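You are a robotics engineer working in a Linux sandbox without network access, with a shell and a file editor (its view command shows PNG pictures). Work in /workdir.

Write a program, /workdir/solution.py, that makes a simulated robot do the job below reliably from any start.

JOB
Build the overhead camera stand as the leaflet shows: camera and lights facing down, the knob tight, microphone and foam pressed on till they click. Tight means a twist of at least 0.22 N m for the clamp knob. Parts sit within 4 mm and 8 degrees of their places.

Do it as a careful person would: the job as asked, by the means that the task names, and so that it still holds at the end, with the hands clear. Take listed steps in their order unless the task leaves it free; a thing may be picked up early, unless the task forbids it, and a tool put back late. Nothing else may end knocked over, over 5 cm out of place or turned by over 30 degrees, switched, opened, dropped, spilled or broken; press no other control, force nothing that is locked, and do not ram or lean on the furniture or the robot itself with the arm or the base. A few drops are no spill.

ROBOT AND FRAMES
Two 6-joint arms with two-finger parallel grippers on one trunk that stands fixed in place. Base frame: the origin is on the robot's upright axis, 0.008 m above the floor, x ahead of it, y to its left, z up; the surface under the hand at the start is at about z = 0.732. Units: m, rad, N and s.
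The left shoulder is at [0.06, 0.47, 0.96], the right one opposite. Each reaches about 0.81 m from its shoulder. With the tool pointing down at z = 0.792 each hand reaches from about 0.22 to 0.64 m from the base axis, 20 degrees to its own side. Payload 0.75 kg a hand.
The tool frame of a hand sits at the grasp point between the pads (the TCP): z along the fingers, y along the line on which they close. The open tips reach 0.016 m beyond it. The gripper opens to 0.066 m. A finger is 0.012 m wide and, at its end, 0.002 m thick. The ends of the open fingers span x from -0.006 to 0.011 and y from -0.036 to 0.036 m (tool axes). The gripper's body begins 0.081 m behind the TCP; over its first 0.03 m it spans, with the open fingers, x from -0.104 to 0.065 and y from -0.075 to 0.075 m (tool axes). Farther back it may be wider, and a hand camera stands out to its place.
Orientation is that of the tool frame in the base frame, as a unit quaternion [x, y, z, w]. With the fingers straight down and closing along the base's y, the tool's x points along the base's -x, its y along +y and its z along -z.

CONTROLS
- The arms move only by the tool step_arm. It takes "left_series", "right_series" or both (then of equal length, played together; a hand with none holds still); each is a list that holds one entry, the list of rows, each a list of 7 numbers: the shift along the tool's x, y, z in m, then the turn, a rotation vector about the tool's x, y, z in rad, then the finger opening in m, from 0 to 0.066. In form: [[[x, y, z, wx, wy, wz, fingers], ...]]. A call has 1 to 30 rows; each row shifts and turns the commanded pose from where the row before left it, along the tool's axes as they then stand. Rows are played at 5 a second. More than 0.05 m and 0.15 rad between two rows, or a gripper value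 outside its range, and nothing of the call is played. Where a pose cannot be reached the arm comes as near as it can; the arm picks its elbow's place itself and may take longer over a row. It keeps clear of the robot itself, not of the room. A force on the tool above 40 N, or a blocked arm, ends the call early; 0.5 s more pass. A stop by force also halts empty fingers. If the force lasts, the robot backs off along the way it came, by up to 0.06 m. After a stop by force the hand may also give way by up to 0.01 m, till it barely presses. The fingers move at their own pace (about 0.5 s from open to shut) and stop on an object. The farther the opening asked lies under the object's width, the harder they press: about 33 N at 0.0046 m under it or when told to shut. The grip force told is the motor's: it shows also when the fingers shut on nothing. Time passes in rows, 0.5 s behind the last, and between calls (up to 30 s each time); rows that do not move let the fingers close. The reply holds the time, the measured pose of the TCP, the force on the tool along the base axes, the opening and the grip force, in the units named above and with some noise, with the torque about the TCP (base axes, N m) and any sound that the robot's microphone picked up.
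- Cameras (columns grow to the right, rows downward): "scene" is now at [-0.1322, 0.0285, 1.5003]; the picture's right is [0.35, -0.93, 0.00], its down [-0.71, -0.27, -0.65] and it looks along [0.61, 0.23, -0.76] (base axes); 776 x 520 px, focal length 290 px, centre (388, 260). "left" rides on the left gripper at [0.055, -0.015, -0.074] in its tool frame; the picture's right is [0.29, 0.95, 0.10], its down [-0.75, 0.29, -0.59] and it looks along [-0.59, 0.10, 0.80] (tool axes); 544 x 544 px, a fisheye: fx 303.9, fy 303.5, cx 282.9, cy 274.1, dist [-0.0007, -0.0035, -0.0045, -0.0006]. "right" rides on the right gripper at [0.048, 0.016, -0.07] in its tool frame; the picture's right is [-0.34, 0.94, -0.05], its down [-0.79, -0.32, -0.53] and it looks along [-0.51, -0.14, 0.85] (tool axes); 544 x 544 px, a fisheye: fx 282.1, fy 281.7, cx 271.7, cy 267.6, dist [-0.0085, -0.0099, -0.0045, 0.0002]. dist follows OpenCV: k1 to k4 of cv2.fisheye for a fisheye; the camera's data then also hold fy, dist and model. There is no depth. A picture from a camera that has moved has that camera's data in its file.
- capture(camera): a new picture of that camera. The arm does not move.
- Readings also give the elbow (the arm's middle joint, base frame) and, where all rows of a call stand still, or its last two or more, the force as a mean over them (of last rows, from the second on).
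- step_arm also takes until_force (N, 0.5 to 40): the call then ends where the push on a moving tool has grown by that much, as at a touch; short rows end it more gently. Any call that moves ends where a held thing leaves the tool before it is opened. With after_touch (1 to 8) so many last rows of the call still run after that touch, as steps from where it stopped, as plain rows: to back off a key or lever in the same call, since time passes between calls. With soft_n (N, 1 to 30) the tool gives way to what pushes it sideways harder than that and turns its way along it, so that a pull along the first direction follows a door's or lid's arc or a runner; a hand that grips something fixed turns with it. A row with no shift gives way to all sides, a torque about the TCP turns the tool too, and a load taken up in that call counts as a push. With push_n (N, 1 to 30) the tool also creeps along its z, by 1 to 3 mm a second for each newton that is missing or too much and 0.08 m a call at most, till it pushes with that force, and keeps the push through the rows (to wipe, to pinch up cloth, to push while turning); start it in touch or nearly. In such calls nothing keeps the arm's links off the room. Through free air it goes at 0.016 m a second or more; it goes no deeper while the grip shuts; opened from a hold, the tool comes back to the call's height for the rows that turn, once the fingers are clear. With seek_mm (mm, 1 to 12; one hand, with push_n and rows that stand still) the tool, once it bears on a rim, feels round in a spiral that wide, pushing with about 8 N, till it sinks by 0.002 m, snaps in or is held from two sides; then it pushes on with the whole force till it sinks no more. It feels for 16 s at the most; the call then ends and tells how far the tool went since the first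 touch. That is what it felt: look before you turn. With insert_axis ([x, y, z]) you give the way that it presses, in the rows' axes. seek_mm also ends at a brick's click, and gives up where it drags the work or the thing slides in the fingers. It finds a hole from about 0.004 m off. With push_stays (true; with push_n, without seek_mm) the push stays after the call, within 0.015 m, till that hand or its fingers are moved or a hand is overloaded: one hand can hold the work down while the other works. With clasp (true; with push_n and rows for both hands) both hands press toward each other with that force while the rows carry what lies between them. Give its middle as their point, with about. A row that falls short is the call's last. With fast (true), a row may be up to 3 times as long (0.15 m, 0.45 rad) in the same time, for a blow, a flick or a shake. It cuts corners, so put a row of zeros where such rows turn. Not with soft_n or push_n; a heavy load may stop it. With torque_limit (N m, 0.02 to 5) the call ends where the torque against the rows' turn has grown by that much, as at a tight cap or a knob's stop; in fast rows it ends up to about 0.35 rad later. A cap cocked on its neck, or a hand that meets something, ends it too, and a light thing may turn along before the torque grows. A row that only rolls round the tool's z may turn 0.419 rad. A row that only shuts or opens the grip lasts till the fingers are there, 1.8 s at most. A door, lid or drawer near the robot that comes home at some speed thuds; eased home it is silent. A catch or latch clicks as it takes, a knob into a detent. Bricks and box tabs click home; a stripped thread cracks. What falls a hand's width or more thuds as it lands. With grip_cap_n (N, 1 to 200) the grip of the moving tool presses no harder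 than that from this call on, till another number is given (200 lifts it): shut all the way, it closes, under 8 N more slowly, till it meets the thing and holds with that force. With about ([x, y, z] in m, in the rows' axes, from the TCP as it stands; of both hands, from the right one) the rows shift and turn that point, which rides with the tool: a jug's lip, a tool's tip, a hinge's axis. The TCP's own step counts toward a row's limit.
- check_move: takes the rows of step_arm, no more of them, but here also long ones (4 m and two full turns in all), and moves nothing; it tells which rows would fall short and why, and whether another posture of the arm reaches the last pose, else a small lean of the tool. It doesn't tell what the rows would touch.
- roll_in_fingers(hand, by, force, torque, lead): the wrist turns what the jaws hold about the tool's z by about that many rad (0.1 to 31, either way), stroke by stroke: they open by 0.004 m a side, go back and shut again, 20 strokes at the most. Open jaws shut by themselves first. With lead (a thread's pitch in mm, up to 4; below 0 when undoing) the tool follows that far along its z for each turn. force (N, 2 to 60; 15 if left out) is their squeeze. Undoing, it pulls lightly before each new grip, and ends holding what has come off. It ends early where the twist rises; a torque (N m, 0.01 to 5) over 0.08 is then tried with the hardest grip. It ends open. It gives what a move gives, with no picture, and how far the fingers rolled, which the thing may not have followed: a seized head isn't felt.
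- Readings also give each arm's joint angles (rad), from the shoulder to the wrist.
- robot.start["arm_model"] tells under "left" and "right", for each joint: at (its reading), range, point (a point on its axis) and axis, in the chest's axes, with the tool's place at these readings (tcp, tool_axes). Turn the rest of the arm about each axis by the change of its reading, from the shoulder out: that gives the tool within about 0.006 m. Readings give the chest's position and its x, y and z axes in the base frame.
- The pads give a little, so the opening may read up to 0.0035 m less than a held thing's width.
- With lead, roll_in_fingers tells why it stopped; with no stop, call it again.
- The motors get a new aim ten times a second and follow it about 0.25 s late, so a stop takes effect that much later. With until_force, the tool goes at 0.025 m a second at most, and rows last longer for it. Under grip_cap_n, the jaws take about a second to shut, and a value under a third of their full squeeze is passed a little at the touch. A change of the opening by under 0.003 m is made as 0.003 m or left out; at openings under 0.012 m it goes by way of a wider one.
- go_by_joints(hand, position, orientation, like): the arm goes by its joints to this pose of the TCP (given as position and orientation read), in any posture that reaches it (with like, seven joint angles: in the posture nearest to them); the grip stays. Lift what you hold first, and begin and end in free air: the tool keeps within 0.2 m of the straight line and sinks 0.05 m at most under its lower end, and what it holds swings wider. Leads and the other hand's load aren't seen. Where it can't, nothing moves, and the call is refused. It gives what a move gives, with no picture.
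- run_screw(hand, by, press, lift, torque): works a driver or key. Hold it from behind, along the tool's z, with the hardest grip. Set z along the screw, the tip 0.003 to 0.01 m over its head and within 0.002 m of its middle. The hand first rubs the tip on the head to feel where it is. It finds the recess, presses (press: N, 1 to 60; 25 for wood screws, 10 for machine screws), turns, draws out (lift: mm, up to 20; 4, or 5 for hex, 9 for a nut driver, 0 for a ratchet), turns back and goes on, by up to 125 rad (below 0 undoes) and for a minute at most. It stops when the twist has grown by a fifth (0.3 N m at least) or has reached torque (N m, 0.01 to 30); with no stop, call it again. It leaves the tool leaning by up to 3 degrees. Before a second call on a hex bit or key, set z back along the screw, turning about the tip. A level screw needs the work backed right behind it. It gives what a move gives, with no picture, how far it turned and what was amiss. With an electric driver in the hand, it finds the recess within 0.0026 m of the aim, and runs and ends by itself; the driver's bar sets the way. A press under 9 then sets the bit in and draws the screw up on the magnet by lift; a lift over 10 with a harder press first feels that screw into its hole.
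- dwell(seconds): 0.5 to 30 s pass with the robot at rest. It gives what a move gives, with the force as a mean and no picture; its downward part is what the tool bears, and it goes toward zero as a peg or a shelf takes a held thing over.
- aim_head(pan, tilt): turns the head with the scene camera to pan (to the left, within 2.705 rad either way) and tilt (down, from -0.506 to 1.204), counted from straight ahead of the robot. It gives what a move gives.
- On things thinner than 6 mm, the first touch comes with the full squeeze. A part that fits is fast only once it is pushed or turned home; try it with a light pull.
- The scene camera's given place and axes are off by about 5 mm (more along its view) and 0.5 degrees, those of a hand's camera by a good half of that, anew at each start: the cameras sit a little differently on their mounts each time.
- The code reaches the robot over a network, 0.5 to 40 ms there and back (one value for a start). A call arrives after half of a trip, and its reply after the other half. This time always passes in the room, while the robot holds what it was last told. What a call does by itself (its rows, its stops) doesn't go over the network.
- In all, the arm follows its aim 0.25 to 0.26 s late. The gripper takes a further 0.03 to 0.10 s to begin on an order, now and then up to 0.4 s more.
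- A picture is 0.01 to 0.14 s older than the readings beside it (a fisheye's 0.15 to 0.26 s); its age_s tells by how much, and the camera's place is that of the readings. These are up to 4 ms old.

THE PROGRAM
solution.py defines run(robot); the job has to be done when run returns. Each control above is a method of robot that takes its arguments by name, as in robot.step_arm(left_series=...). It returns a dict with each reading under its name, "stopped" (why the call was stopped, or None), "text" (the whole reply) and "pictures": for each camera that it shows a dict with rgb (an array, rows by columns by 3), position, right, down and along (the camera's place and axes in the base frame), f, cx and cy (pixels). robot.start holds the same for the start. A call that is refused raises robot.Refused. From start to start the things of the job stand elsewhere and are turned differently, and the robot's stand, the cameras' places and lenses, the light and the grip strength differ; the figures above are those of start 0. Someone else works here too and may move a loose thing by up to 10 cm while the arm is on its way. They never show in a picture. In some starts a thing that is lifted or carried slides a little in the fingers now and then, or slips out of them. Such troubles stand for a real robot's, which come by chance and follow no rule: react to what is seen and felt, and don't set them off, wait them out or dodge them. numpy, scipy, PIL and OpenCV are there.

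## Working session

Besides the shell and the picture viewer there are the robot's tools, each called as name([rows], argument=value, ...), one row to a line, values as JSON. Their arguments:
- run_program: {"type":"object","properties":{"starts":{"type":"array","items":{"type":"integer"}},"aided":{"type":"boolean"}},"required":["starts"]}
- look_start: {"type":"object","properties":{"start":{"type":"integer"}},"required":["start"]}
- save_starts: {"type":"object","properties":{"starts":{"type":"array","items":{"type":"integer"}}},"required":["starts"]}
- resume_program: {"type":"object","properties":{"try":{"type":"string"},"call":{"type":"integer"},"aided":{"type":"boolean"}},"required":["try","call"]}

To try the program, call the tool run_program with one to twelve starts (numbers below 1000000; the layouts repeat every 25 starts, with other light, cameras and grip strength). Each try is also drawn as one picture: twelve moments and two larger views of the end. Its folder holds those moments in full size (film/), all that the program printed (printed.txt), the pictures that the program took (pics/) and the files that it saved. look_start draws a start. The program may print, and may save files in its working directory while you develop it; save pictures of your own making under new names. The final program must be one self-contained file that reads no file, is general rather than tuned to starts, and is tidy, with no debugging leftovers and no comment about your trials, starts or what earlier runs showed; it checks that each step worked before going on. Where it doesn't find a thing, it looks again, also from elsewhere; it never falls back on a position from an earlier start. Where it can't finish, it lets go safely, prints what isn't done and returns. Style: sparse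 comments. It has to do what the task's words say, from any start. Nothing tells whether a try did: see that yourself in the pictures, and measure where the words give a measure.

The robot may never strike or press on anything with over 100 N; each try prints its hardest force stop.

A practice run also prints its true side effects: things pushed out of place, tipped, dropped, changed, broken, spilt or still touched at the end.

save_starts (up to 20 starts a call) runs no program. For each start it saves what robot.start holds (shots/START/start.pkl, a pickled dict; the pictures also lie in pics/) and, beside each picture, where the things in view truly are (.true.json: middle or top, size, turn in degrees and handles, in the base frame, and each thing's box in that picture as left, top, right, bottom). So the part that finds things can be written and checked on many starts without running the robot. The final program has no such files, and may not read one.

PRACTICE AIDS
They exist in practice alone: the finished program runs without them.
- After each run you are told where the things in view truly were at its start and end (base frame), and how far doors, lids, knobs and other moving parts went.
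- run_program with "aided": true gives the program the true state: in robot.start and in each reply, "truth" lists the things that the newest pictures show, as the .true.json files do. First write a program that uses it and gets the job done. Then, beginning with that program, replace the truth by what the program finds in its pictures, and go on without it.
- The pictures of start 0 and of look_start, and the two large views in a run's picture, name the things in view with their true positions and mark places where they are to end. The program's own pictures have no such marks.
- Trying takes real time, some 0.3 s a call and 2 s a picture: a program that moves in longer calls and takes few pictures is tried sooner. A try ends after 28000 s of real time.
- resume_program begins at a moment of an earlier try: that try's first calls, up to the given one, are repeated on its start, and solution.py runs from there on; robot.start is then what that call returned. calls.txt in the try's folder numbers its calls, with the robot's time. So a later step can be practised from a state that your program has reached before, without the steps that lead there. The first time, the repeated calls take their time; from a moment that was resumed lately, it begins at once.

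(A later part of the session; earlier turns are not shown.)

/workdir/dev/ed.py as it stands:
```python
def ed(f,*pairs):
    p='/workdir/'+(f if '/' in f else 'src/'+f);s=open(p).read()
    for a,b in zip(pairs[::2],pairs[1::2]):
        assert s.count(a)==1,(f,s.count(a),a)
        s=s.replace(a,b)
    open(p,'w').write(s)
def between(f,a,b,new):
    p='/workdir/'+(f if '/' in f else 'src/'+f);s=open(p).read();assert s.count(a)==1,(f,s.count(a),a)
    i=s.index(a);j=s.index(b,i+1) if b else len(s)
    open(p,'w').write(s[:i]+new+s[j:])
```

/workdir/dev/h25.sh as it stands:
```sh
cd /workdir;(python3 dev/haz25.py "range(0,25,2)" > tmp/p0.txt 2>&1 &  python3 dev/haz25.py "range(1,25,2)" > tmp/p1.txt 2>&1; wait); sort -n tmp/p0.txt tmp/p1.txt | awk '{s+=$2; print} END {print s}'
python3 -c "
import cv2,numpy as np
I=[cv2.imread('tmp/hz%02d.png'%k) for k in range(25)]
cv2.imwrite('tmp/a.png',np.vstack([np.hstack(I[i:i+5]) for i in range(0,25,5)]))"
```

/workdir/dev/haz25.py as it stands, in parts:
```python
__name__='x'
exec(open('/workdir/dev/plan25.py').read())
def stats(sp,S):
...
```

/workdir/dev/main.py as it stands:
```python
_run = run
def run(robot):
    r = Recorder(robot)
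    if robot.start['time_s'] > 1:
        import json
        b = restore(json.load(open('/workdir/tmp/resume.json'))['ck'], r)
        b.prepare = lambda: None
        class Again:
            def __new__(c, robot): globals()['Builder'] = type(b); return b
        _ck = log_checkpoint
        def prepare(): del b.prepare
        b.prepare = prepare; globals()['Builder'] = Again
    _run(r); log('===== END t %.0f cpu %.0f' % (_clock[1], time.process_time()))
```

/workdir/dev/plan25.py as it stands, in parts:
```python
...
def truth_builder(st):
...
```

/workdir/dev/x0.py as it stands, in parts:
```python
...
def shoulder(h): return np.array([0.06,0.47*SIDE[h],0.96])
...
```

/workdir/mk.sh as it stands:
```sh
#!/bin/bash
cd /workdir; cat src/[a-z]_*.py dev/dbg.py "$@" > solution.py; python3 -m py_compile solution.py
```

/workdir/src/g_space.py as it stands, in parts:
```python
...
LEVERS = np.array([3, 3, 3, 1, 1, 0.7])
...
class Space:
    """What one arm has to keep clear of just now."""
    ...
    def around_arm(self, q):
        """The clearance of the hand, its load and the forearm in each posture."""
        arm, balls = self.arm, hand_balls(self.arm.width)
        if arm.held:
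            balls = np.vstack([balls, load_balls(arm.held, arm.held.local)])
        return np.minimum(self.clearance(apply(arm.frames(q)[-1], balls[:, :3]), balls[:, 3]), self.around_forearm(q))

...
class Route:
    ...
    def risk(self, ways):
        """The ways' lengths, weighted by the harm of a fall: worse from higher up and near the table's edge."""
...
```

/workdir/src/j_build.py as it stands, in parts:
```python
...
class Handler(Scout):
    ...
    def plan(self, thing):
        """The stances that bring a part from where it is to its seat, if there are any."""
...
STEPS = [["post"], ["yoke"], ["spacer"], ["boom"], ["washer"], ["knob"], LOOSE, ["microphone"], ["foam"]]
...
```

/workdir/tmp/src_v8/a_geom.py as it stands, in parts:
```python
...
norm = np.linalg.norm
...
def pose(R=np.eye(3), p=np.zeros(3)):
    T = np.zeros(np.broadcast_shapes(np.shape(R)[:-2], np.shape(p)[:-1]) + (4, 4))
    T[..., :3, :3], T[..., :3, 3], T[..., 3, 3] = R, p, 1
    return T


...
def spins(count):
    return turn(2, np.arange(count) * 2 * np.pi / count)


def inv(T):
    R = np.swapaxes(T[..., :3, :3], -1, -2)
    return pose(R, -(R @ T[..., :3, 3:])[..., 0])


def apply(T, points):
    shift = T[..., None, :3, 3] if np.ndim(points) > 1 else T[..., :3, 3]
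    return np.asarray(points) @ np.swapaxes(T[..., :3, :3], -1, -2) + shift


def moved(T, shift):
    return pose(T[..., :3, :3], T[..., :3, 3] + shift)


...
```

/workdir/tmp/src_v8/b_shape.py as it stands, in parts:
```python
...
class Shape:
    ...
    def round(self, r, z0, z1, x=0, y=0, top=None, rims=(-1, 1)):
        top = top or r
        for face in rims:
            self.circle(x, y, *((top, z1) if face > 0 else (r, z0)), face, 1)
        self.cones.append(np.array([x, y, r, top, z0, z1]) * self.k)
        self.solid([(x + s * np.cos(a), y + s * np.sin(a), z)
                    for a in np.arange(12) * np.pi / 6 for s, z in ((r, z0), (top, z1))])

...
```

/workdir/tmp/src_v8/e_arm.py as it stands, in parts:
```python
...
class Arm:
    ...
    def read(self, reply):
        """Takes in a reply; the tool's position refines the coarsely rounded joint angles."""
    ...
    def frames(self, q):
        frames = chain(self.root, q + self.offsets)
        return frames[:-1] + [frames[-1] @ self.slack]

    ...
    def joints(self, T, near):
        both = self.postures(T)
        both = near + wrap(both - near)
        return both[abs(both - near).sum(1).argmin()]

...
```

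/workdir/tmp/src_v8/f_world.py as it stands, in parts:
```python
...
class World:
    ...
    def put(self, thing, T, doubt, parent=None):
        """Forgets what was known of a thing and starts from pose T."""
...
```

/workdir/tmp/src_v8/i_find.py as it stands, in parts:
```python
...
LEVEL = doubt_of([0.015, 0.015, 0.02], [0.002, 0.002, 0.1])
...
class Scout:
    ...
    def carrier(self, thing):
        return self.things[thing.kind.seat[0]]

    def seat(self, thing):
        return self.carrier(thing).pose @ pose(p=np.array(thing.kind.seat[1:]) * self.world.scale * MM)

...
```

View /workdir/tmp/a.png

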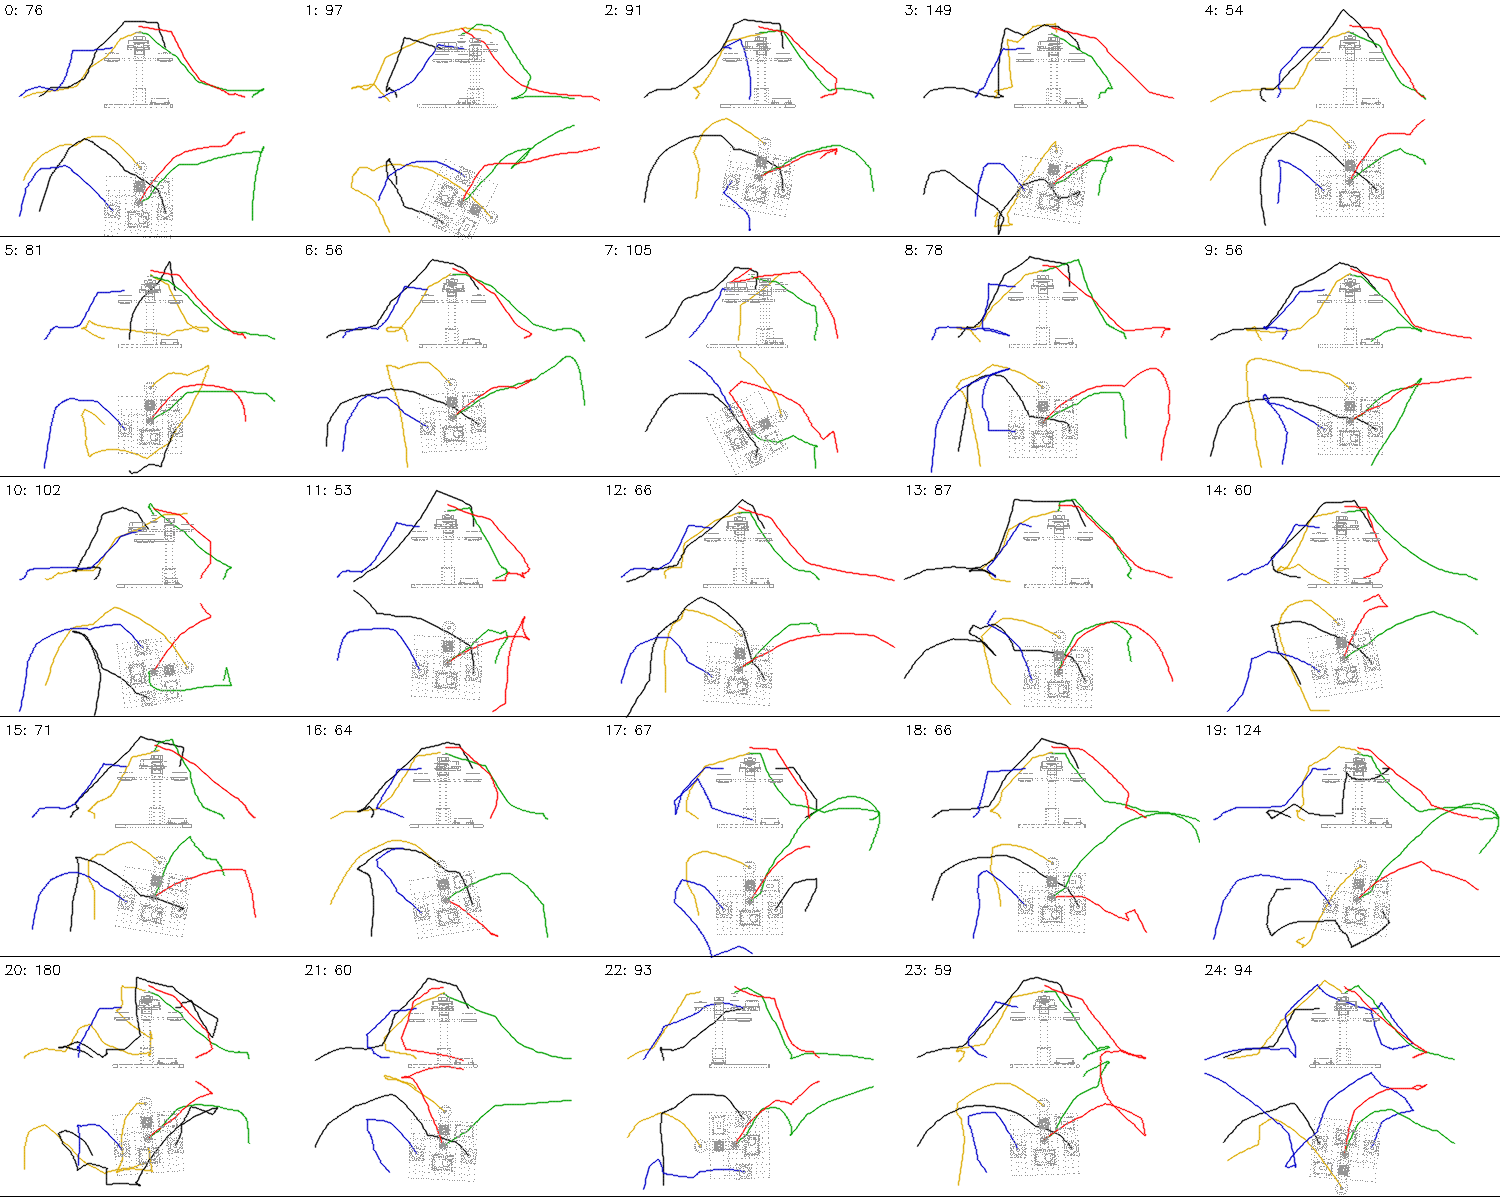

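```bash
cd /workdir && python3 - <<'EOF'
exec(open('/workdir/dev/ed.py').read())
between('g_space.py','    def risk(self, ways):','    def eased','''    def risk(self, ways):
        """The ways' lengths, weighted by the harm of a fall: worse from higher up, near the table's edge and far out."""
        held, legs = self.arm.held, np.diff(ways, axis=1)
        T = self.arm.frames(ways[:, :-1] + np.linspace(0.125, 0.875, 4).reshape(4, 1, 1, 1) * legs)[-1]
        point = apply(T, apply(held.local, held.shape.middle))
        _, y, z = np.moveaxis(apply(inv(self.space.board.pose), point), -1, 0)
        leeway = np.maximum([y + 0.2, 0.78 - norm((abs(point) - abs(self.arm.shoulder[:3, 3]))[..., :2], axis=-1)], 0)
        height = np.maximum(z, 0.07)
        harm = height * (6 + 120 * np.exp(-leeway / (0.6 * height)).sum(0))
        return (norm(legs * LEVERS, axis=2) * (1 + harm.mean(0))).sum(1)

''')
EOF
cat > dev/an63.py <<'EOF'
__name__='x'
exec(open('/workdir/dev/plan25.py').read())
b=truth_builder(11);w=b.world
for n in sum(STEPS,[]):
    t=b.things[n]
    if n=='weight': break
    w.put(t,b.seat(t),LEVEL,b.carrier(t))
A,B=b.plan(t);a=A.arm;a.q=a.joints(moved(A.T,A.hover*Z)@A.grasp.T,A.q);a.width=A.grasp.width
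print(a.name,A.cost,B.cost,t.middle)
w.put(t,a.pose@inv(A.grasp.T),LEVEL,a);goal=a.joints(moved(B.T,(B.place.rise+B.hover)*Z)@A.grasp.T,B.q)
sp=Space(w,a)
for back in (0,.02,.04,.06,.08,.1,.12,.15): print(back,sp.around_arm(a.joints(a.pose@pose(p=-back*Z),a.q))*1000)
for s in spins(12)[:,:3,0]: print(s,[round(float(sp.around_arm(a.joints(moved(a.pose,d*s),a.q))*1000)) for d in (.02,.04,.06,.08,.12)])
EOF
python3 dev/an63.py; grep -B3 -A3 "no free way" runs/031_start89/log.txt | cut -c1-220
```

```text
right 5.132753 2.8247542 [0.37 0.17 0.76]
0 13.744883947364471
0.02 5.989783680916201
0.04 -5.001181360035061
0.06 2.7011777391254994
0.08 -0.41762319027658856
0.1 -8.560104062553513
0.12 -0.8577449633928418
0.15 10.695793685347583
[1. 0. 0.] [-6, -8, -17, -32, -39]
[0.87 0.5  0.  ] [4, 2, -9, -12, -29]
[0.5  0.87 0.  ] [10, -11, -10, -10, -9]
[0. 1. 0.] [14, -12, -12, -12, -12]
[-0.5   0.87  0.  ] [6, 0, -14, -15, -17]
[-0.87  0.5   0.  ] [10, -3, -12, -17, -51]
[-1.  0.  0.] [11, -4, -17, -27, -67]
[-0.87 -0.5   0.  ] [9, -3, -12, -17, -51]
[-0.5  -0.87  0.  ] [0, 8, 1, 0, -17]
[-0. -1.  0.] [-3, -7, -7, -7, -18]
[ 0.5  -0.87  0.  ] [0, -10, -20, -19, -23]
[ 0.87 -0.5   0.  ] [-5, -20, -23, -31, -41]
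867     see 523 l weight track ok 0.69 n124 s2 [0.2 1.7 2.0 -0.4 -12.0 -0.2]
867     see 524 l weight dispute 0.10 ok 0.69 n124 s0 [0.2 -0.2 -0.4 5.4 -4.6 165.6]
867 plan weight ((left [0.277 0.122 0.750] lean 29 w 37 2.7) (left [0.528 0.087 0.958] lean 30 w 37 1.9))
868 TROUBLE no free way for the left arm
870 ===== weight t 1291 cpu 114
875     board [0.456 0.057 0.756] -90.88
875     see 525 l base track ok 0.83 n476 s0 [0.0 0.0 0.1 0.0 0.3 -0.3]
--
879     see 530 l weight track ok 0.83 n120 s1 [0.3 0.4 0.8 -1.4 2.6 0.1]
879     see 531 l weight dispute 0.00 ok 0.83 n120 s0 [0.1 0.2 0.6 -2.4 0.9 0.2]
879 plan weight ((left [0.277 0.121 0.748] lean 22 w 37 3.6) (left [0.528 0.086 0.958] lean 23 w 37 1.6))
880 TROUBLE no free way for the left arm
882 ===== weight t 1326 cpu 134
887     board [0.455 0.058 0.757] -90.87
887     see 532 l base track ok 0.83 n356 s0 [-0.3 0.2 0.1 0.4 -0.2 0.1]
```

```bash
cd /workdir && bash dev/h25.sh | cut -c1-100 && ./mk.sh dev/main.py && rm -r tmp/src_v8 && cp -r src tmp/src_v8 && python3 -c "import solution"
```

```text
0 92 wei l10 | fir l42 | sec l12 | mic r13 | foa r16 13s
1 106 wei l34 | fir l24 | sec l6 | mic r1,r28 | foa r13 24s
2 102 wei l7 | fir l36 | sec l35 | mic r12 | foa r12 25s
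3 153 wei r46 | fir l1,r80 | sec l7 | mic r9 | foa r10 35s
4 63 wei l7 | fir l26 | sec l8 | mic r10 | foa r13 12s
5 79 wei l9,r5 | fir r37 | sec l7 | mic r9 | foa r11 36s
6 59 wei l8 | fir l26 | sec l7 | mic r10 | foa r8 13s
7 139 wei l6 | fir l36 | sec l4 | mic l32 | foa l61 25s
8 73 wei l8 | fir l29 | sec l3,l11 | mic r13 | foa r10 22s
9 64 wei l6 | fir l30 | sec l8 | mic r8 | foa r11 20s
10 116 wei l20 | fir l31 | sec l5 | mic r51 | foa r10 29s
11 63 wei NOWAY [ 1.18  1.06  0.9  -0.49  0.47  0.66] [ 0.6   0.67  0.86  0.63  1.12 -0.99] [13.74 1
12 81 wei l9 | fir l36 | sec l11 | mic r12 | foa r12 14s
13 87 wei l9 | fir l2,l31 | sec l9 | mic r18 | foa r18 24s
14 97 wei l38 | fir l27 | sec l10 | mic r10 | foa r11 19s
15 63 wei l8 | fir l26 | sec l7 | mic r10 | foa r11 15s
16 74 wei l7 | fir l29 | sec l7 | mic r8 | foa l24 14s
17 74 wei l8 | fir r8 | sec l39 | mic r10 | foa r9 20s
18 75 wei l8 | fir l23 | sec l9 | mic r8 | foa l27 15s
19 130 wei r34 | fir l4,r66 | sec l6 | mic r11 | foa r9 41s
20 196 wei l6,r75 | fir l5,r83 | sec l8 | mic r8 | foa r12 53s
21 66 wei NOWAY [-1.01  0.53  1.86  0.    0.75 -0.59] [-0.53  1.01  0.83  0.    1.3  -2.62] [-1.92 2
22 103 wei l10 | fir l6 | sec l56 | mic r1,r17 | foa r13 22s
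23 62 wei l8 | fir l24 | sec l8 | mic r10 | foa r1,r10 20s
24 141 wei l26 | fir l10 | sec l2,r66 | mic r21 | foa r17 24s
2358
```

run_program(starts=[106,89,109,113,119,121,93,120,103,107,124,97])

```text
start 106: the simulator could not run this start; take another

start 89: the simulator could not run this start; take another

start 109: the simulator could not run this start; take another

start 113: the simulator could not run this start; take another

start 119: the simulator could not run this start; take another

start 121: the simulator could not run this start; take another

start 93: the simulator could not run this start; take another

start 120: the simulator could not run this start; take another

start 103: the simulator could not run this start; take another

start 107: the simulator could not run this start; take another

start 124: the simulator could not run this start; take another

start 97: the simulator could not run this start; take another
```

```bash
cd /workdir; free -m; df -h /workdir /tmp | cat; ps aux --sort=-%mem | head -8 | cut -c1-200; ls -la runs | tail -5; ls -la solution.py
```

```text
               total        used        free      shared  buff/cache   available
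Mem:            3984         386        3147          13         747        3598
Swap:              0           0           0
Filesystem      Size  Used Avail Use% Mounted on
/dev/vda        252G   13G   69G  16% /
/dev/vda        252G   13G   69G  16% /
USER       PID %CPU %MEM    VSZ   RSS TTY      STAT START   TIME COMMAND
root         1  0.5  0.3  68176 15188 ?        S<Ll 09:15   4:43 /process_api --firecracker-init --addr 0.0.0.0:2024 --max-ws-buffer-size 32768 --block-local-connections --log-vsock-port 5002 --contro
agent      449  0.0  0.1   6200  5180 ?        Ss   09:15   0:00 bash /dev/fd/3
agent    25163  0.0  0.1   7112  4232 ?        R    22:49   0:00 ps aux --sort=-%mem
agent     5067  0.0  0.1   5392  4228 ?        S    12:54   0:01 /bin/bash dev/mem.sh
agent    25105  0.0  0.0   7696  3472 ?        S    22:49   0:00 sleep 30
agent    25156  0.0  0.0   6200  3416 ?        S    22:49   0:00 bash /dev/fd/3
drwxr-xr-x  6 agent agent 4096 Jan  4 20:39 032_start119
drwxr-xr-x  6 agent agent 4096 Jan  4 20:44 032_start120
drwxr-xr-x  6 agent agent 4096 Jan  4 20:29 032_start121
drwxr-xr-x  6 agent agent 4096 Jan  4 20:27 032_start122
drwxr-xr-x  3 agent agent 4096 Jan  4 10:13 replay
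-rw-r--r-- 1 agent agent 124205 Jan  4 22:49 solution.py
```

run_program(starts=[106])

```text
start 106: the program ran to its end; ended at 2513 s after 1661 calls; force stops 0; side effects: none; picture: runs/034_start106/film.png
truly, at the start (base frame, m): stand base middle [0.503, 0.039, 0.785], turned -86.0 degrees; post middle [0.647, 0.061, 0.762], turned -65.0 degrees; lamp yoke middle [0.612, 0.367, 0.768], turned 117.0 degrees; spacer block middle [0.466, 0.193, 0.76], turned 120.0 degrees; boom middle [0.483, -0.141, 0.773], turned -80.0 degrees; washer middle [0.507, 0.266, 0.761], turned -114.0 degrees; counterweight middle [0.368, 0.171, 0.754], turned -80.0 degrees; camera middle [0.507, -0.291, 0.767], turned -176.0 degrees; puck light middle [0.424, 0.409, 0.766], turned 18.0 degrees; puck light middle [0.41, 0.361, 0.766], turned -111.0 degrees; spare battery middle [0.695, -0.128, 0.761], turned 61.0 degrees; clamp knob middle [0.602, 0.161, 0.762], turned -30.0 degrees; microphone middle [0.558, -0.347, 0.754], turned -45.0 degrees; foam windshield middle [0.627, -0.17, 0.765], turned -139.0 degrees; camera stand board middle [0.544, 0.048, 0.753], turned -89.0 degrees
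truly, at the end (base frame, m): stand base middle [0.503, 0.04, 0.785], turned -86.0 degrees; post middle [0.56, 0.044, 0.869], turned 4.0 degrees; lamp yoke middle [0.521, 0.041, 0.915], turned -87.0 degrees; spacer block middle [0.56, 0.044, 0.933], turned 94.0 degrees; boom middle [0.535, 0.042, 0.954], turned -87.0 degrees; washer middle [0.56, 0.043, 0.961], turned -5.0 degrees; counterweight middle [0.612, 0.047, 0.956], turned -5.0 degrees; camera middle [0.467, 0.039, 0.954], turned -87.0 degrees; puck light middle [0.485, 0.114, 0.916], turned -97.0 degrees; puck light middle [0.494, -0.036, 0.916], turned 118.0 degrees; spare battery middle [0.565, -0.014, 0.774], turned -87.0 degrees; clamp knob middle [0.56, 0.044, 0.972], turned 89.0 degrees; microphone middle [0.515, 0.041, 0.965], turned -6.0 degrees; foam windshield middle [0.515, 0.041, 0.984], turned -151.0 degrees
The stand is built.
```

```bash
cd /workdir; grep "TROUBLE\|EVENT\|press\|FORCE" runs/034_start106/log.txt | cut -c1-170; awk '/===== battery/{p=1} /===== weight/{p=0} p' runs/034_start106/log.txt | grep -v "see \|board" | cut -c1-150 | tail -14; tail -1 runs/034_start106/log.txt
```

```text
1573    r press 6 [0.6 1.0 9.2] F [1.1 0.1 10.0] w 15.3 
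1574    r press 10 [0.3 0.8 10.3] F [0.0 1.1 13.7] w 15.3 
1575 EVENT snap None
1575 FORCE right (-2 -1.7 19)
1575    r press 14 [1.0 -1.6 30.7] F [-2.0 -1.7 19.0] w 15.5 snap
1631 EVENT snap None
1181 ===== battery t 1793 cpu 182
1190   misfit battery 122.5 -13.2 86.0
1190 plan battery ((right [0.527 -0.130 0.751] lean 30 w 47 0.9) (right [0.565 -0.014 0.771] lean 54 w 47 7.1))
1202    r at part [0.4 -0.5 -0.9 -4.7 -3.2 -3.8] F [0.2 0.6 -2.4] w 60.9 
1203    r closed 47.08 F [1.6 2.2 0.7] w 46.0 
1206    in hand vs plan [0.2 -0.2 -1.1 1.9 -3.9 -5.7]
1206 plan battery ((right [0.565 -0.014 0.771] lean 54 w 47 7.6))
1221    r over 4.9 [0.000 0.000 0.000] [0.1 -0.0 0.4 1.0 -3.9 -5.3] F [-0.300 0.000 -0.900] w 46.0 
1222    r h 2.5 [-0.3 0.8 0.2 1.9 2.7 2.8] F [-2.7 -3.8 1.8] w 46.0 
1223    r h 0.5 [-0.8 0.1 -0.9 0.1 5.8 0.0] F [-1.4 -3.0 1.9] w 46.0 
1225    entered 1.2 0.7 0.3
1226    entered 1.2 0.7 0.3
1239   misfit battery 0.4 -0.8 1.3
1239   misfit battery 0.4 -0.8 1.3
1661 ===== END t 2513 cpu 272
```

run_program(starts=[89,109,113,119,121,93,120,103,107,124,97])

```text
start 89: the program ran to its end; ended at 2356 s after 1627 calls; force stops 0; side effects: none; picture: runs/035_start89/film.png
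truly, at the start (base frame, m): stand base middle [0.417, 0.077, 0.79], turned -82.0 degrees; post middle [0.564, 0.078, 0.767], turned -77.0 degrees; lamp yoke middle [0.578, 0.361, 0.773], turned -32.0 degrees; spacer block middle [0.389, 0.323, 0.764], turned -106.0 degrees; boom middle [0.388, -0.095, 0.778], turned -85.0 degrees; washer middle [0.432, 0.29, 0.765], turned 102.0 degrees; counterweight middle [0.278, 0.124, 0.758], turned 26.0 degrees; camera middle [0.401, -0.257, 0.771], turned 9.0 degrees; puck light middle [0.357, 0.207, 0.771], turned 99.0 degrees; puck light middle [0.28, 0.424, 0.768], turned 97.0 degrees; spare battery middle [0.569, -0.248, 0.766], turned 24.0 degrees; clamp knob middle [0.618, 0.197, 0.767], turned -141.0 degrees; microphone middle [0.494, -0.314, 0.766], turned 121.0 degrees; foam windshield middle [0.596, 0.019, 0.769], turned 13.0 degrees; camera stand board middle [0.461, 0.061, 0.757], turned -91.0 degrees
truly, at the end (base frame, m): stand base middle [0.417, 0.077, 0.79], turned -82.0 degrees; post middle [0.476, 0.085, 0.878], turned 8.0 degrees; lamp yoke middle [0.436, 0.08, 0.925], turned -83.0 degrees; spacer block middle [0.476, 0.085, 0.943], turned 7.0 degrees; boom middle [0.45, 0.082, 0.965], turned -83.0 degrees; washer middle [0.476, 0.084, 0.973], turned -149.0 degrees; counterweight middle [0.529, 0.091, 0.967], turned 38.0 degrees; camera middle [0.379, 0.074, 0.965], turned -83.0 degrees; puck light middle [0.413, -0.002, 0.926], turned 111.0 degrees; puck light middle [0.394, 0.153, 0.926], turned 102.0 degrees; spare battery middle [0.485, 0.025, 0.779], turned -82.0 degrees; clamp knob middle [0.475, 0.085, 0.984], turned -150.0 degrees; microphone middle [0.429, 0.08, 0.977], turned -83.0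 degrees; foam windshield middle [0.429, 0.08, 0.996], turned 18.0 degrees
The stand is built.

start 109: the program ran to its end; ended at 2202 s after 1521 calls; force stops 0; side effects: none; picture: runs/035_start109/film.png
truly, at the start (base frame, m): stand base middle [0.469, 0.001, 0.788], turned -96.0 degrees; post middle [0.614, -0.022, 0.766], turned -69.0 degrees; lamp yoke middle [0.615, 0.206, 0.773], turned -88.0 degrees; spacer block middle [0.437, 0.207, 0.763], turned 87.0 degrees; boom middle [0.568, -0.178, 0.777], turned 87.0 degrees; washer middle [0.512, 0.22, 0.764], turned 81.0 degrees; counterweight middle [0.375, 0.274, 0.757], turned -19.0 degrees; camera middle [0.423, -0.193, 0.771], turned -49.0 degrees; puck light middle [0.423, 0.418, 0.762], turned -9.0 degrees; puck light middle [0.376, 0.211, 0.762], turned 174.0 degrees; spare battery middle [0.445, -0.303, 0.765], turned -167.0 degrees; clamp knob middle [0.477, 0.389, 0.758], turned 59.0 degrees; microphone middle [0.346, -0.048, 0.757], turned -19.0 degrees; foam windshield middle [0.574, -0.368, 0.768], turned -174.0 degrees; painting t-shirt middle [0.532, -0.765, 0.774], its own corners (two of the hem, then the upper outer ends) [[0.549, -0.774, 0.75], [0.52, -0.713, 0.75], [0.502, -0.675, 0.754], [0.59, -0.844, 0.749]], the middle of its top edge [0.542, -0.65, 0.75], 24% lying open
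truly, at the end (base frame, m): stand base middle [0.469, 0.002, 0.788], turned -96.0 degrees; post middle [0.526, -0.005, 0.872], turned -6.0 degrees; lamp yoke middle [0.487, 0.0, 0.918], turned -96.0 degrees; spacer block middle [0.526, -0.005, 0.936], turned 173.0 degrees; boom middle [0.5, -0.002, 0.957], turned -97.0 degrees; washer middle [0.526, -0.005, 0.964], turned -180.0 degrees; counterweight middle [0.577, -0.011, 0.958], turned -33.0 degrees; camera middle [0.433, 0.007, 0.957], turned -97.0 degrees; puck light middle [0.447, -0.071, 0.919], turned 134.0 degrees; puck light middle [0.464, 0.078, 0.919], turned 101.0 degrees; spare battery middle [0.521, -0.063, 0.778], turned 84.0 degrees; clamp knob middle [0.525, -0.005, 0.975], turned 150.0 degrees; microphone middle [0.481, 0.001, 0.968], turned -91.0 degrees; foam windshield middle [0.48, 0.001, 0.987], turned 148.0 degrees
The stand is built.

start 113: the program ran to its end; ended at 2016 s after 1371 calls; force stops 0; side effects: none; picture: runs/035_start113/film.png
truly, at the start (base frame, m): stand base middle [0.373, -0.02, 0.773], turned -97.0 degrees; post middle [0.553, -0.032, 0.75], turned 41.0 degrees; lamp yoke middle [0.652, 0.304, 0.752], turned 97.0 degrees; spacer block middle [0.37, 0.237, 0.747], turned 161.0 degrees; boom middle [0.416, -0.168, 0.762], turned -84.0 degrees; washer middle [0.448, 0.228, 0.748], turned -113.0 degrees; counterweight middle [0.307, 0.13, 0.746], turned -102.0 degrees; camera middle [0.445, -0.318, 0.754], turned -160.0 degrees; puck light middle [0.415, 0.432, 0.751], turned -33.0 degrees; puck light middle [0.586, 0.144, 0.754], turned -93.0 degrees; spare battery middle [0.544, -0.279, 0.749], turned -134.0 degrees; clamp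 knob middle [0.5, 0.022, 0.75], turned -28.0 degrees; microphone middle [0.396, -0.237, 0.749], turned 21.0 degrees; foam windshield middle [0.324, -0.353, 0.752], turned 132.0 degrees; camera stand board middle [0.46, -0.004, 0.74], turned -96.0 degrees
truly, at the end (base frame, m): stand base middle [0.373, -0.02, 0.773], turned -97.0 degrees; post middle [0.434, -0.028, 0.862], turned 83.0 degrees; lamp yoke middle [0.393, -0.022, 0.911], turned -97.0 degrees; spacer block middle [0.433, -0.028, 0.929], turned -97.0 degrees; boom middle [0.407, -0.024, 0.951], turned -98.0 degrees; washer middle [0.433, -0.028, 0.959], turned 101.0 degrees; counterweight middle [0.488, -0.035, 0.953], turned -40.0 degrees; camera middle [0.336, -0.014, 0.951], turned -98.0 degrees; puck light middle [0.37, 0.06, 0.912], turned -106.0 degrees; puck light middle [0.35, -0.097, 0.911], turned -161.0 degrees; spare battery middle [0.427, -0.088, 0.763], turned -97.0 degrees; clamp knob middle [0.433, -0.028, 0.97], turned 15.0 degrees; microphone middle [0.386, -0.021, 0.963], turned -85.0 degrees; foam windshield middle [0.386, -0.021, 0.983], turned -40.0 degrees
The stand is built.

start 119: the program ran to its end; ended at 2428 s after 1618 calls; force stops 0; side effects: none; picture: runs/035_start119/film.png
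truly, at the start (base frame, m): stand base middle [0.473, -0.016, 0.777], turned -98.0 degrees; post middle [0.61, -0.03, 0.754], turned 45.0 degrees; lamp yoke middle [0.624, 0.297, 0.76], turned 102.0 degrees; spacer block middle [0.344, -0.074, 0.743], turned -129.0 degrees; boom middle [0.477, -0.164, 0.766], turned 79.0 degrees; washer middle [0.495, 0.225, 0.752], turned -79.0 degrees; counterweight middle [0.38, 0.141, 0.753], turned 82.0 degrees; camera middle [0.476, -0.257, 0.758], turned 50.0 degrees; puck light middle [0.525, 0.177, 0.758], turned 16.0 degrees; puck light middle [0.383, 0.407, 0.75], turned -179.0 degrees; spare battery middle [0.665, -0.293, 0.752], turned 41.0 degrees; clamp knob middle [0.525, 0.333, 0.754], turned -93.0 degrees; microphone middle [0.608, -0.383, 0.753], turned 101.0 degrees; foam windshield middle [0.502, -0.375, 0.756], turned 40.0 degrees; camera stand board middle [0.521, 0.001, 0.745], turned -92.0 degrees
truly, at the end (base frame, m): stand base middle [0.474, -0.016, 0.777], turned -98.0 degrees; post middle [0.531, -0.024, 0.862], turned 82.0 degrees; lamp yoke middle [0.492, -0.018, 0.909], turned -98.0 degrees; spacer block middle [0.531, -0.024, 0.926], turned -98.0 degrees; boom middle [0.505, -0.02, 0.948], turned -99.0 degrees; washer middle [0.531, -0.024, 0.955], turned -8.0 degrees; counterweight middle [0.583, -0.032, 0.949], turned 103.0 degrees; camera middle [0.437, -0.009, 0.948], turned -98.0 degrees; puck light middle [0.45, -0.089, 0.909], turned 148.0 degrees; puck light middle [0.471, 0.062, 0.909], turned 14.0 degrees; spare battery middle [0.525, -0.082, 0.766], turned 81.0 degrees; clamp knob middle [0.531, -0.024, 0.966], turned 134.0 degrees; microphone middle [0.486, -0.017, 0.959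], turned -57.0 degrees; foam windshield middle [0.485, -0.017, 0.978], turned 21.0 degrees
The stand is built.

start 121: the program ran to its end; ended at 799 s after 562 calls; force stops 0; side effects: stand weight on the floor; picture: runs/035_start121/film.png
truly, at the start (base frame, m): stand base middle [0.384, 0.086, 0.779], turned -89.0 degrees; post middle [0.532, 0.063, 0.756], turned -43.0 degrees; lamp yoke middle [0.566, 0.39, 0.757], turned -146.0 degrees; spacer block middle [0.574, 0.182, 0.753], turned -55.0 degrees; boom middle [0.446, -0.091, 0.768], turned -86.0 degrees; washer middle [0.4, 0.295, 0.754], turned -90.0 degrees; counterweight middle [0.275, 0.127, 0.751], turned -114.0 degrees; camera middle [0.593, -0.099, 0.76], turned 151.0 degrees; puck light middle [0.365, 0.462, 0.756], turned -21.0 degrees; puck light middle [0.309, 0.238, 0.759], turned -145.0 degrees; spare battery middle [0.313, -0.174, 0.755], turned 19.0 degrees; clamp knob middle [0.301, 0.457, 0.748], turned -146.0 degrees; microphone middle [0.557, -0.281, 0.755], turned -178.0 degrees; foam windshield middle [0.625, 0.041, 0.75], turned -98.0 degrees; camera stand board middle [0.451, 0.07, 0.746], turned -86.0 degrees
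truly, at the end (base frame, m): stand base middle [0.279, 0.057, 0.775], turned -111.0 degrees; post middle [0.543, 0.055, 0.756], turned 8.0 degrees; lamp yoke middle [0.566, 0.39, 0.757], turned -146.0 degrees; spacer block middle [0.574, 0.182, 0.753], turned -55.0 degrees; boom middle [0.446, -0.092, 0.768], turned -85.0 degrees; washer middle [0.4, 0.295, 0.754], turned -90.0 degrees; camera middle [0.593, -0.099, 0.76], turned 151.0 degrees; puck light middle [0.365, 0.462, 0.755], turned -21.0 degrees; puck light middle [0.309, 0.238, 0.759], turned -145.0 degrees; spare battery middle [0.312, -0.174, 0.755], turned 19.0 degrees; clamp knob middle [0.301, 0.457, 0.748], turned -146.0 degrees; microphone middle [0.557, -0.282, 0.755], turned -94.0 degrees; foam windshield middle [0.625, 0.041, 0.75], turned -98.0 degrees
Stopped: the post isn't mounted: the stand isn't where it was.
Not done: post, yoke, spacer, boom, washer, knob, battery, weight, camera, first light, second light, microphone, foam.

start 93: the program ran to its end; ended at 3116 s after 1871 calls; force stops 0; side effects: stand lamp1 on the floor; picture: runs/035_start93/film.png
truly, at the start (base frame, m): stand base middle [0.442, 0.152, 0.775], turned -86.0 degrees; post middle [0.578, 0.149, 0.752], turned -79.0 degrees; lamp yoke middle [0.564, 0.509, 0.753], turned -71.0 degrees; spacer block middle [0.31, -0.052, 0.741], turned -92.0 degrees; boom middle [0.472, -0.015, 0.765], turned 86.0 degrees; washer middle [0.432, 0.38, 0.751], turned -82.0 degrees; counterweight middle [0.415, 0.3, 0.751], turned -67.0 degrees; camera middle [0.489, -0.105, 0.756], turned -131.0 degrees; puck light middle [0.417, 0.502, 0.756], turned -162.0 degrees; puck light middle [0.316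, 0.373, 0.756], turned 8.0 degrees; spare battery middle [0.628, -0.078, 0.751], turned 34.0 degrees; clamp knob middle [0.336, 0.519, 0.752], turned -113.0 degrees; microphone middle [0.656, -0.266, 0.743], turned -167.0 degrees; foam windshield middle [0.377, -0.132, 0.754], turned -143.0 degrees; camera stand board middle [0.483, 0.161, 0.743], turned -85.0 degrees; camera stand leaflet middle [0.768, 0.093, 0.858], turned -87.0 degrees
truly, at the end (base frame, m): stand base middle [0.442, 0.152, 0.775], turned -86.0 degrees; post middle [0.501, 0.156, 0.861], turned -86.0 degrees; lamp yoke middle [0.46, 0.154, 0.909], turned -87.0 degrees; spacer block middle [0.5, 0.157, 0.926], turned 2.0 degrees; boom middle [0.474, 0.155, 0.948], turned -87.0 degrees; washer middle [0.5, 0.157, 0.956], turned 142.0 degrees; counterweight middle [0.553, 0.159, 0.95], turned 24.0 degrees; camera middle [0.404, 0.152, 0.948], turned -87.0 degrees; puck light middle [0.424, 0.228, 0.909], turned -114.0 degrees; puck light middle [0.265, 0.648, 0.014], turned -7.0 degrees; spare battery middle [0.505, 0.096, 0.764], turned 93.0 degrees; clamp knob middle [0.5, 0.157, 0.967], turned -180.0 degrees; microphone middle [0.656, -0.266, 0.743], turned -167.0 degrees; foam windshield middle [0.377, -0.132, 0.754], turned -143.0 degrees
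Stopped: the first light isn't mounted: it can't be found.
Not done: first light, microphone, foam.

start 120: the program ran to its end; ended at 726 s after 479 calls; force stops 0; side effects: none; picture: runs/035_start120/film.png
truly, at the start (base frame, m): stand base middle [0.487, -0.027, 0.779], turned -94.0 degrees; post middle [0.632, -0.047, 0.756], turned 59.0 degrees; lamp yoke middle [0.651, 0.213, 0.764], turned 88.0 degrees; spacer block middle [0.522, 0.333, 0.753], turned 85.0 degrees; boom middle [0.45, -0.218, 0.766], turned 103.0 degrees; washer middle [0.533, 0.196, 0.754], turned -95.0 degrees; counterweight middle [0.461, 0.343, 0.755], turned -9.0 degrees; camera middle [0.531, -0.39, 0.76], turned 136.0 degrees; puck light middle [0.474, 0.14, 0.76], turned 74.0 degrees; puck light middle [0.449, 0.187, 0.76], turned 156.0 degrees; spare battery middle [0.351, -0.366, 0.755], turned 82.0 degrees; clamp knob middle [0.553, 0.269, 0.756], turned -45.0 degrees; microphone middle [0.444, -0.32, 0.755], turned -124.0 degrees; foam windshield middle [0.648, -0.19, 0.758], turned -167.0 degrees; camera stand board middle [0.53, -0.038, 0.746], turned -98.0 degrees
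truly, at the end (base frame, m): stand base middle [0.487, -0.027, 0.779], turned -94.0 degrees; post middle [0.548, -0.031, 0.868], turned 86.0 degrees; lamp yoke middle [0.506, -0.028, 0.916], turned -94.0 degrees; spacer block middle [0.522, 0.333, 0.753], turned 85.0 degrees; boom middle [0.45, -0.218, 0.766], turned 103.0 degrees; washer middle [0.533, 0.196, 0.754], turned -95.0 degrees; counterweight middle [0.461, 0.343, 0.755], turned -9.0 degrees; camera middle [0.531, -0.39, 0.76], turned 136.0 degrees; puck light middle [0.474, 0.14, 0.76], turned 74.0 degrees; puck light middle [0.449, 0.187, 0.76], turned 156.0 degrees; spare battery middle [0.351, -0.366, 0.755], turned 82.0 degrees; clamp knob middle [0.553, 0.269, 0.756], turned -45.0 degrees; microphone middle [0.443, -0.319, 0.755], turned 149.0 degrees; foam windshield middle [0.648, -0.19, 0.758], turned -167.0 degrees
Stopped: the spacer isn't mounted: no grasp brings it to its place.
Not done: spacer, boom, washer, knob, battery, weight, camera, first light, second light, microphone, foam.

start 103: the program ran to its end; ended at 2464 s after 1670 calls; force stops 0; side effects: none; picture: runs/035_start103/film.png
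truly, at the start (base frame, m): stand base middle [0.479, -0.037, 0.777], turned -105.0 degrees; post middle [0.648, -0.077, 0.754], turned -54.0 degrees; lamp yoke middle [0.701, 0.269, 0.757], turned -28.0 degrees; spacer block middle [0.619, 0.156, 0.751], turned 158.0 degrees; boom middle [0.388, -0.377, 0.76], turned -151.0 degrees; washer middle [0.536, 0.183, 0.753], turned 81.0 degrees; counterweight middle [0.421, 0.138, 0.753], turned 60.0 degrees; camera middle [0.628, -0.301, 0.759], turned 36.0 degrees; puck light middle [0.512, 0.336, 0.758], turned -109.0 degrees; puck light middle [0.429, 0.194, 0.758], turned -179.0 degrees; spare battery middle [0.348, -0.23, 0.751], turned -160.0 degrees; clamp knob middle [0.525, 0.11, 0.754], turned -147.0 degrees; microphone middle [0.446, -0.175, 0.753], turned -59.0 degrees; foam windshield middle [0.518, -0.405, 0.757], turned 112.0 degrees; camera stand board middle [0.543, -0.042, 0.745], turned -97.0 degrees
truly, at the end (base frame, m): stand base middle [0.479, -0.037, 0.777], turned -105.0 degrees; post middle [0.536, -0.052, 0.863], turned -15.0 degrees; lamp yoke middle [0.497, -0.041, 0.91], turned -105.0 degrees; spacer block middle [0.536, -0.051, 0.928], turned 165.0 degrees; boom middle [0.511, -0.045, 0.949], turned -105.0 degrees; washer middle [0.536, -0.051, 0.957], turned 148.0 degrees; counterweight middle [0.587, -0.065, 0.951], turned 95.0 degrees; camera middle [0.443, -0.026, 0.949], turned -105.0 degrees; puck light middle [0.487, 0.041, 0.91], turned 147.0 degrees; puck light middle [0.447, -0.106, 0.911], turned -107.0 degrees; spare battery middle [0.523, -0.109, 0.767], turned 75.0 degrees; clamp knob middle [0.535, -0.051, 0.968], turned 98.0 degrees; microphone middle [0.491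, -0.039, 0.96], turned -111.0 degrees; foam windshield middle [0.491, -0.039, 0.98], turned 97.0 degrees
The stand is built.

start 107: the program ran to its end; ended at 2219 s after 1505 calls; force stops 0; side effects: none; picture: runs/035_start107/film.png
truly, at the start (base frame, m): stand base middle [0.4, 0.119, 0.777], turned -150.0 degrees; post middle [0.578, 0.11, 0.754], turned -63.0 degrees; lamp yoke middle [0.508, 0.451, 0.76], turned 111.0 degrees; spacer block middle [0.629, 0.393, 0.744], turned -159.0 degrees; boom middle [0.448, -0.048, 0.766], turned -88.0 degrees; washer middle [0.423, 0.336, 0.753], turned -116.0 degrees; counterweight middle [0.64, 0.161, 0.749], turned -82.0 degrees; camera middle [0.501, -0.288, 0.751], turned 40.0 degrees; puck light middle [0.383, 0.417, 0.758], turned -128.0 degrees; puck light middle [0.6, 0.302, 0.758], turned 11.0 degrees; spare battery middle [0.617, -0.118, 0.753], turned -35.0 degrees; clamp knob middle [0.361, 0.275, 0.754], turned -129.0 degrees; microphone middle [0.309, -0.088, 0.745], turned 146.0 degrees; foam windshield middle [0.36, -0.15, 0.756], turned -11.0 degrees; camera stand board middle [0.474, 0.116, 0.745], turned -86.0 degrees
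truly, at the end (base frame, m): stand base middle [0.4, 0.119, 0.777], turned -150.0 degrees; post middle [0.429, 0.069, 0.862], turned 30.0 degrees; lamp yoke middle [0.409, 0.104, 0.908], turned -150.0 degrees; spacer block middle [0.429, 0.069, 0.926], turned 120.0 degrees; boom middle [0.416, 0.092, 0.947], turned -151.0 degrees; washer middle [0.428, 0.069, 0.955], turned 7.0 degrees; counterweight middle [0.455, 0.024, 0.949], turned -130.0 degrees; camera middle [0.383, 0.153, 0.947], turned -151.0 degrees; puck light middle [0.46, 0.169, 0.909], turned 82.0 degrees; puck light middle [0.327, 0.093, 0.909], turned 41.0 degrees; spare battery middle [0.379, 0.04, 0.766], turned 30.0 degrees; clamp knob middle [0.429, 0.07, 0.966], turned -50.0 degrees; microphone middle [0.406, 0.109, 0.958], turned -143.0 degrees; foam windshield middle [0.406, 0.109, 0.977], turned 94.0 degrees
The stand is built.

start 124: the program ran to its end; ended at 1886 s after 1245 calls; force stops 0; side effects: none; picture: runs/035_start124/film.png
truly, at the start (base frame, m): stand base middle [0.405, -0.081, 0.784], turned 78.0 degrees; post middle [0.551, -0.133, 0.76], turned 37.0 degrees; lamp yoke middle [0.58, 0.146, 0.768], turned -97.0 degrees; spacer block middle [0.445, -0.237, 0.757], turned 0.0 degrees; boom middle [0.562, -0.421, 0.766], turned 6.0 degrees; washer middle [0.46, 0.125, 0.759], turned 85.0 degrees; counterweight middle [0.416, 0.266, 0.759], turned 0.0 degrees; camera middle [0.308, -0.408, 0.767], turned -79.0 degrees; puck light middle [0.47, 0.272, 0.764], turned 165.0 degrees; puck light middle [0.679, 0.301, 0.757], turned 21.0 degrees; spare battery middle [0.456, -0.323, 0.759], turned 17.0 degrees; clamp knob middle [0.386,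 0.188, 0.76], turned -118.0 degrees; microphone middle [0.384, -0.403, 0.759], turned 129.0 degrees; foam windshield middle [0.562, -0.3, 0.763], turned -139.0 degrees; camera stand board middle [0.467, -0.103, 0.751], turned -97.0 degrees
truly, at the end (base frame, m): stand base middle [0.403, -0.082, 0.784], turned 79.0 degrees; post middle [0.345, -0.071, 0.87], turned 169.0 degrees; lamp yoke middle [0.385, -0.078, 0.917], turned 79.0 degrees; spacer block middle [0.346, -0.07, 0.935], turned 169.0 degrees; boom middle [0.371, -0.075, 0.957], turned 79.0 degrees; washer middle [0.345, -0.07, 0.965], turned 162.0 degrees; counterweight middle [0.293, -0.059, 0.959], turned 163.0 degrees; camera middle [0.441, -0.088, 0.957], turned 78.0 degrees; puck light middle [0.432, -0.008, 0.918], turned -25.0 degrees; puck light middle [0.402, -0.16, 0.918], turned -29.0 degrees; spare battery middle [0.355, -0.012, 0.772], turned -100.0 degrees; clamp knob middle [0.346, -0.07, 0.976], turned -63.0 degrees; microphone middle [0.391, -0.079, 0.968], turned -108.0 degrees; foam windshield middle [0.391, -0.079, 0.988], turned 12.0 degrees
The stand is built.

start 97: the program ran to its end; ended at 2008 s after 1287 calls; force stops 0; side effects: none; picture: runs/035_start97/film.png
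truly, at the start (base frame, m): stand base middle [0.456, 0.103, 0.791], turned -1.0 degrees; post middle [0.585, 0.06, 0.767], turned -56.0 degrees; lamp yoke middle [0.606, 0.414, 0.774], turned 101.0 degrees; spacer block middle [0.343, 0.257, 0.761], turned -10.0 degrees; boom middle [0.488, -0.099, 0.78], turned -92.0 degrees; washer middle [0.48, 0.302, 0.766], turned 78.0 degrees; counterweight middle [0.491, 0.431, 0.766], turned 22.0 degrees; camera middle [0.324, -0.16, 0.767], turned 13.0 degrees; puck light middle [0.346, 0.329, 0.767], turned 93.0 degrees; puck light middle [0.334, 0.389, 0.763], turned -22.0 degrees; spare battery middle [0.434, -0.279, 0.766], turned -124.0 degrees; clamp knob middle [0.436, 0.347, 0.767], turned 115.0 degrees; foam windshield middle [0.636, -0.138, 0.77], turned -91.0 degrees; camera stand board middle [0.506, 0.07, 0.758], turned -92.0 degrees
truly, at the end (base frame, m): stand base middle [0.457, 0.102, 0.791], turned -1.0 degrees; post middle [0.459, 0.162, 0.877], turned -91.0 degrees; lamp yoke middle [0.458, 0.121, 0.925], turned -2.0 degrees; spacer block middle [0.459, 0.161, 0.943], turned 88.0 degrees; boom middle [0.458, 0.135, 0.965], turned -2.0 degrees; counterweight middle [0.461, 0.215, 0.966], turned -159.0 degrees; camera middle [0.456, 0.065, 0.964], turned -2.0 degrees; puck light middle [0.535, 0.086, 0.925], turned 179.0 degrees; puck light middle [0.38, 0.091, 0.926], turned 161.0 degrees; spare battery middle [0.519, 0.161, 0.78], turned -1.0 degrees; clamp knob middle [0.459, 0.161, 0.983], turned 161.0 degrees; microphone middle [0.458, 0.115, 0.976], turned -104.0 degrees; foam windshield middle [0.458, 0.115, 0.995], turned -108.0 degrees
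The stand is built.
```

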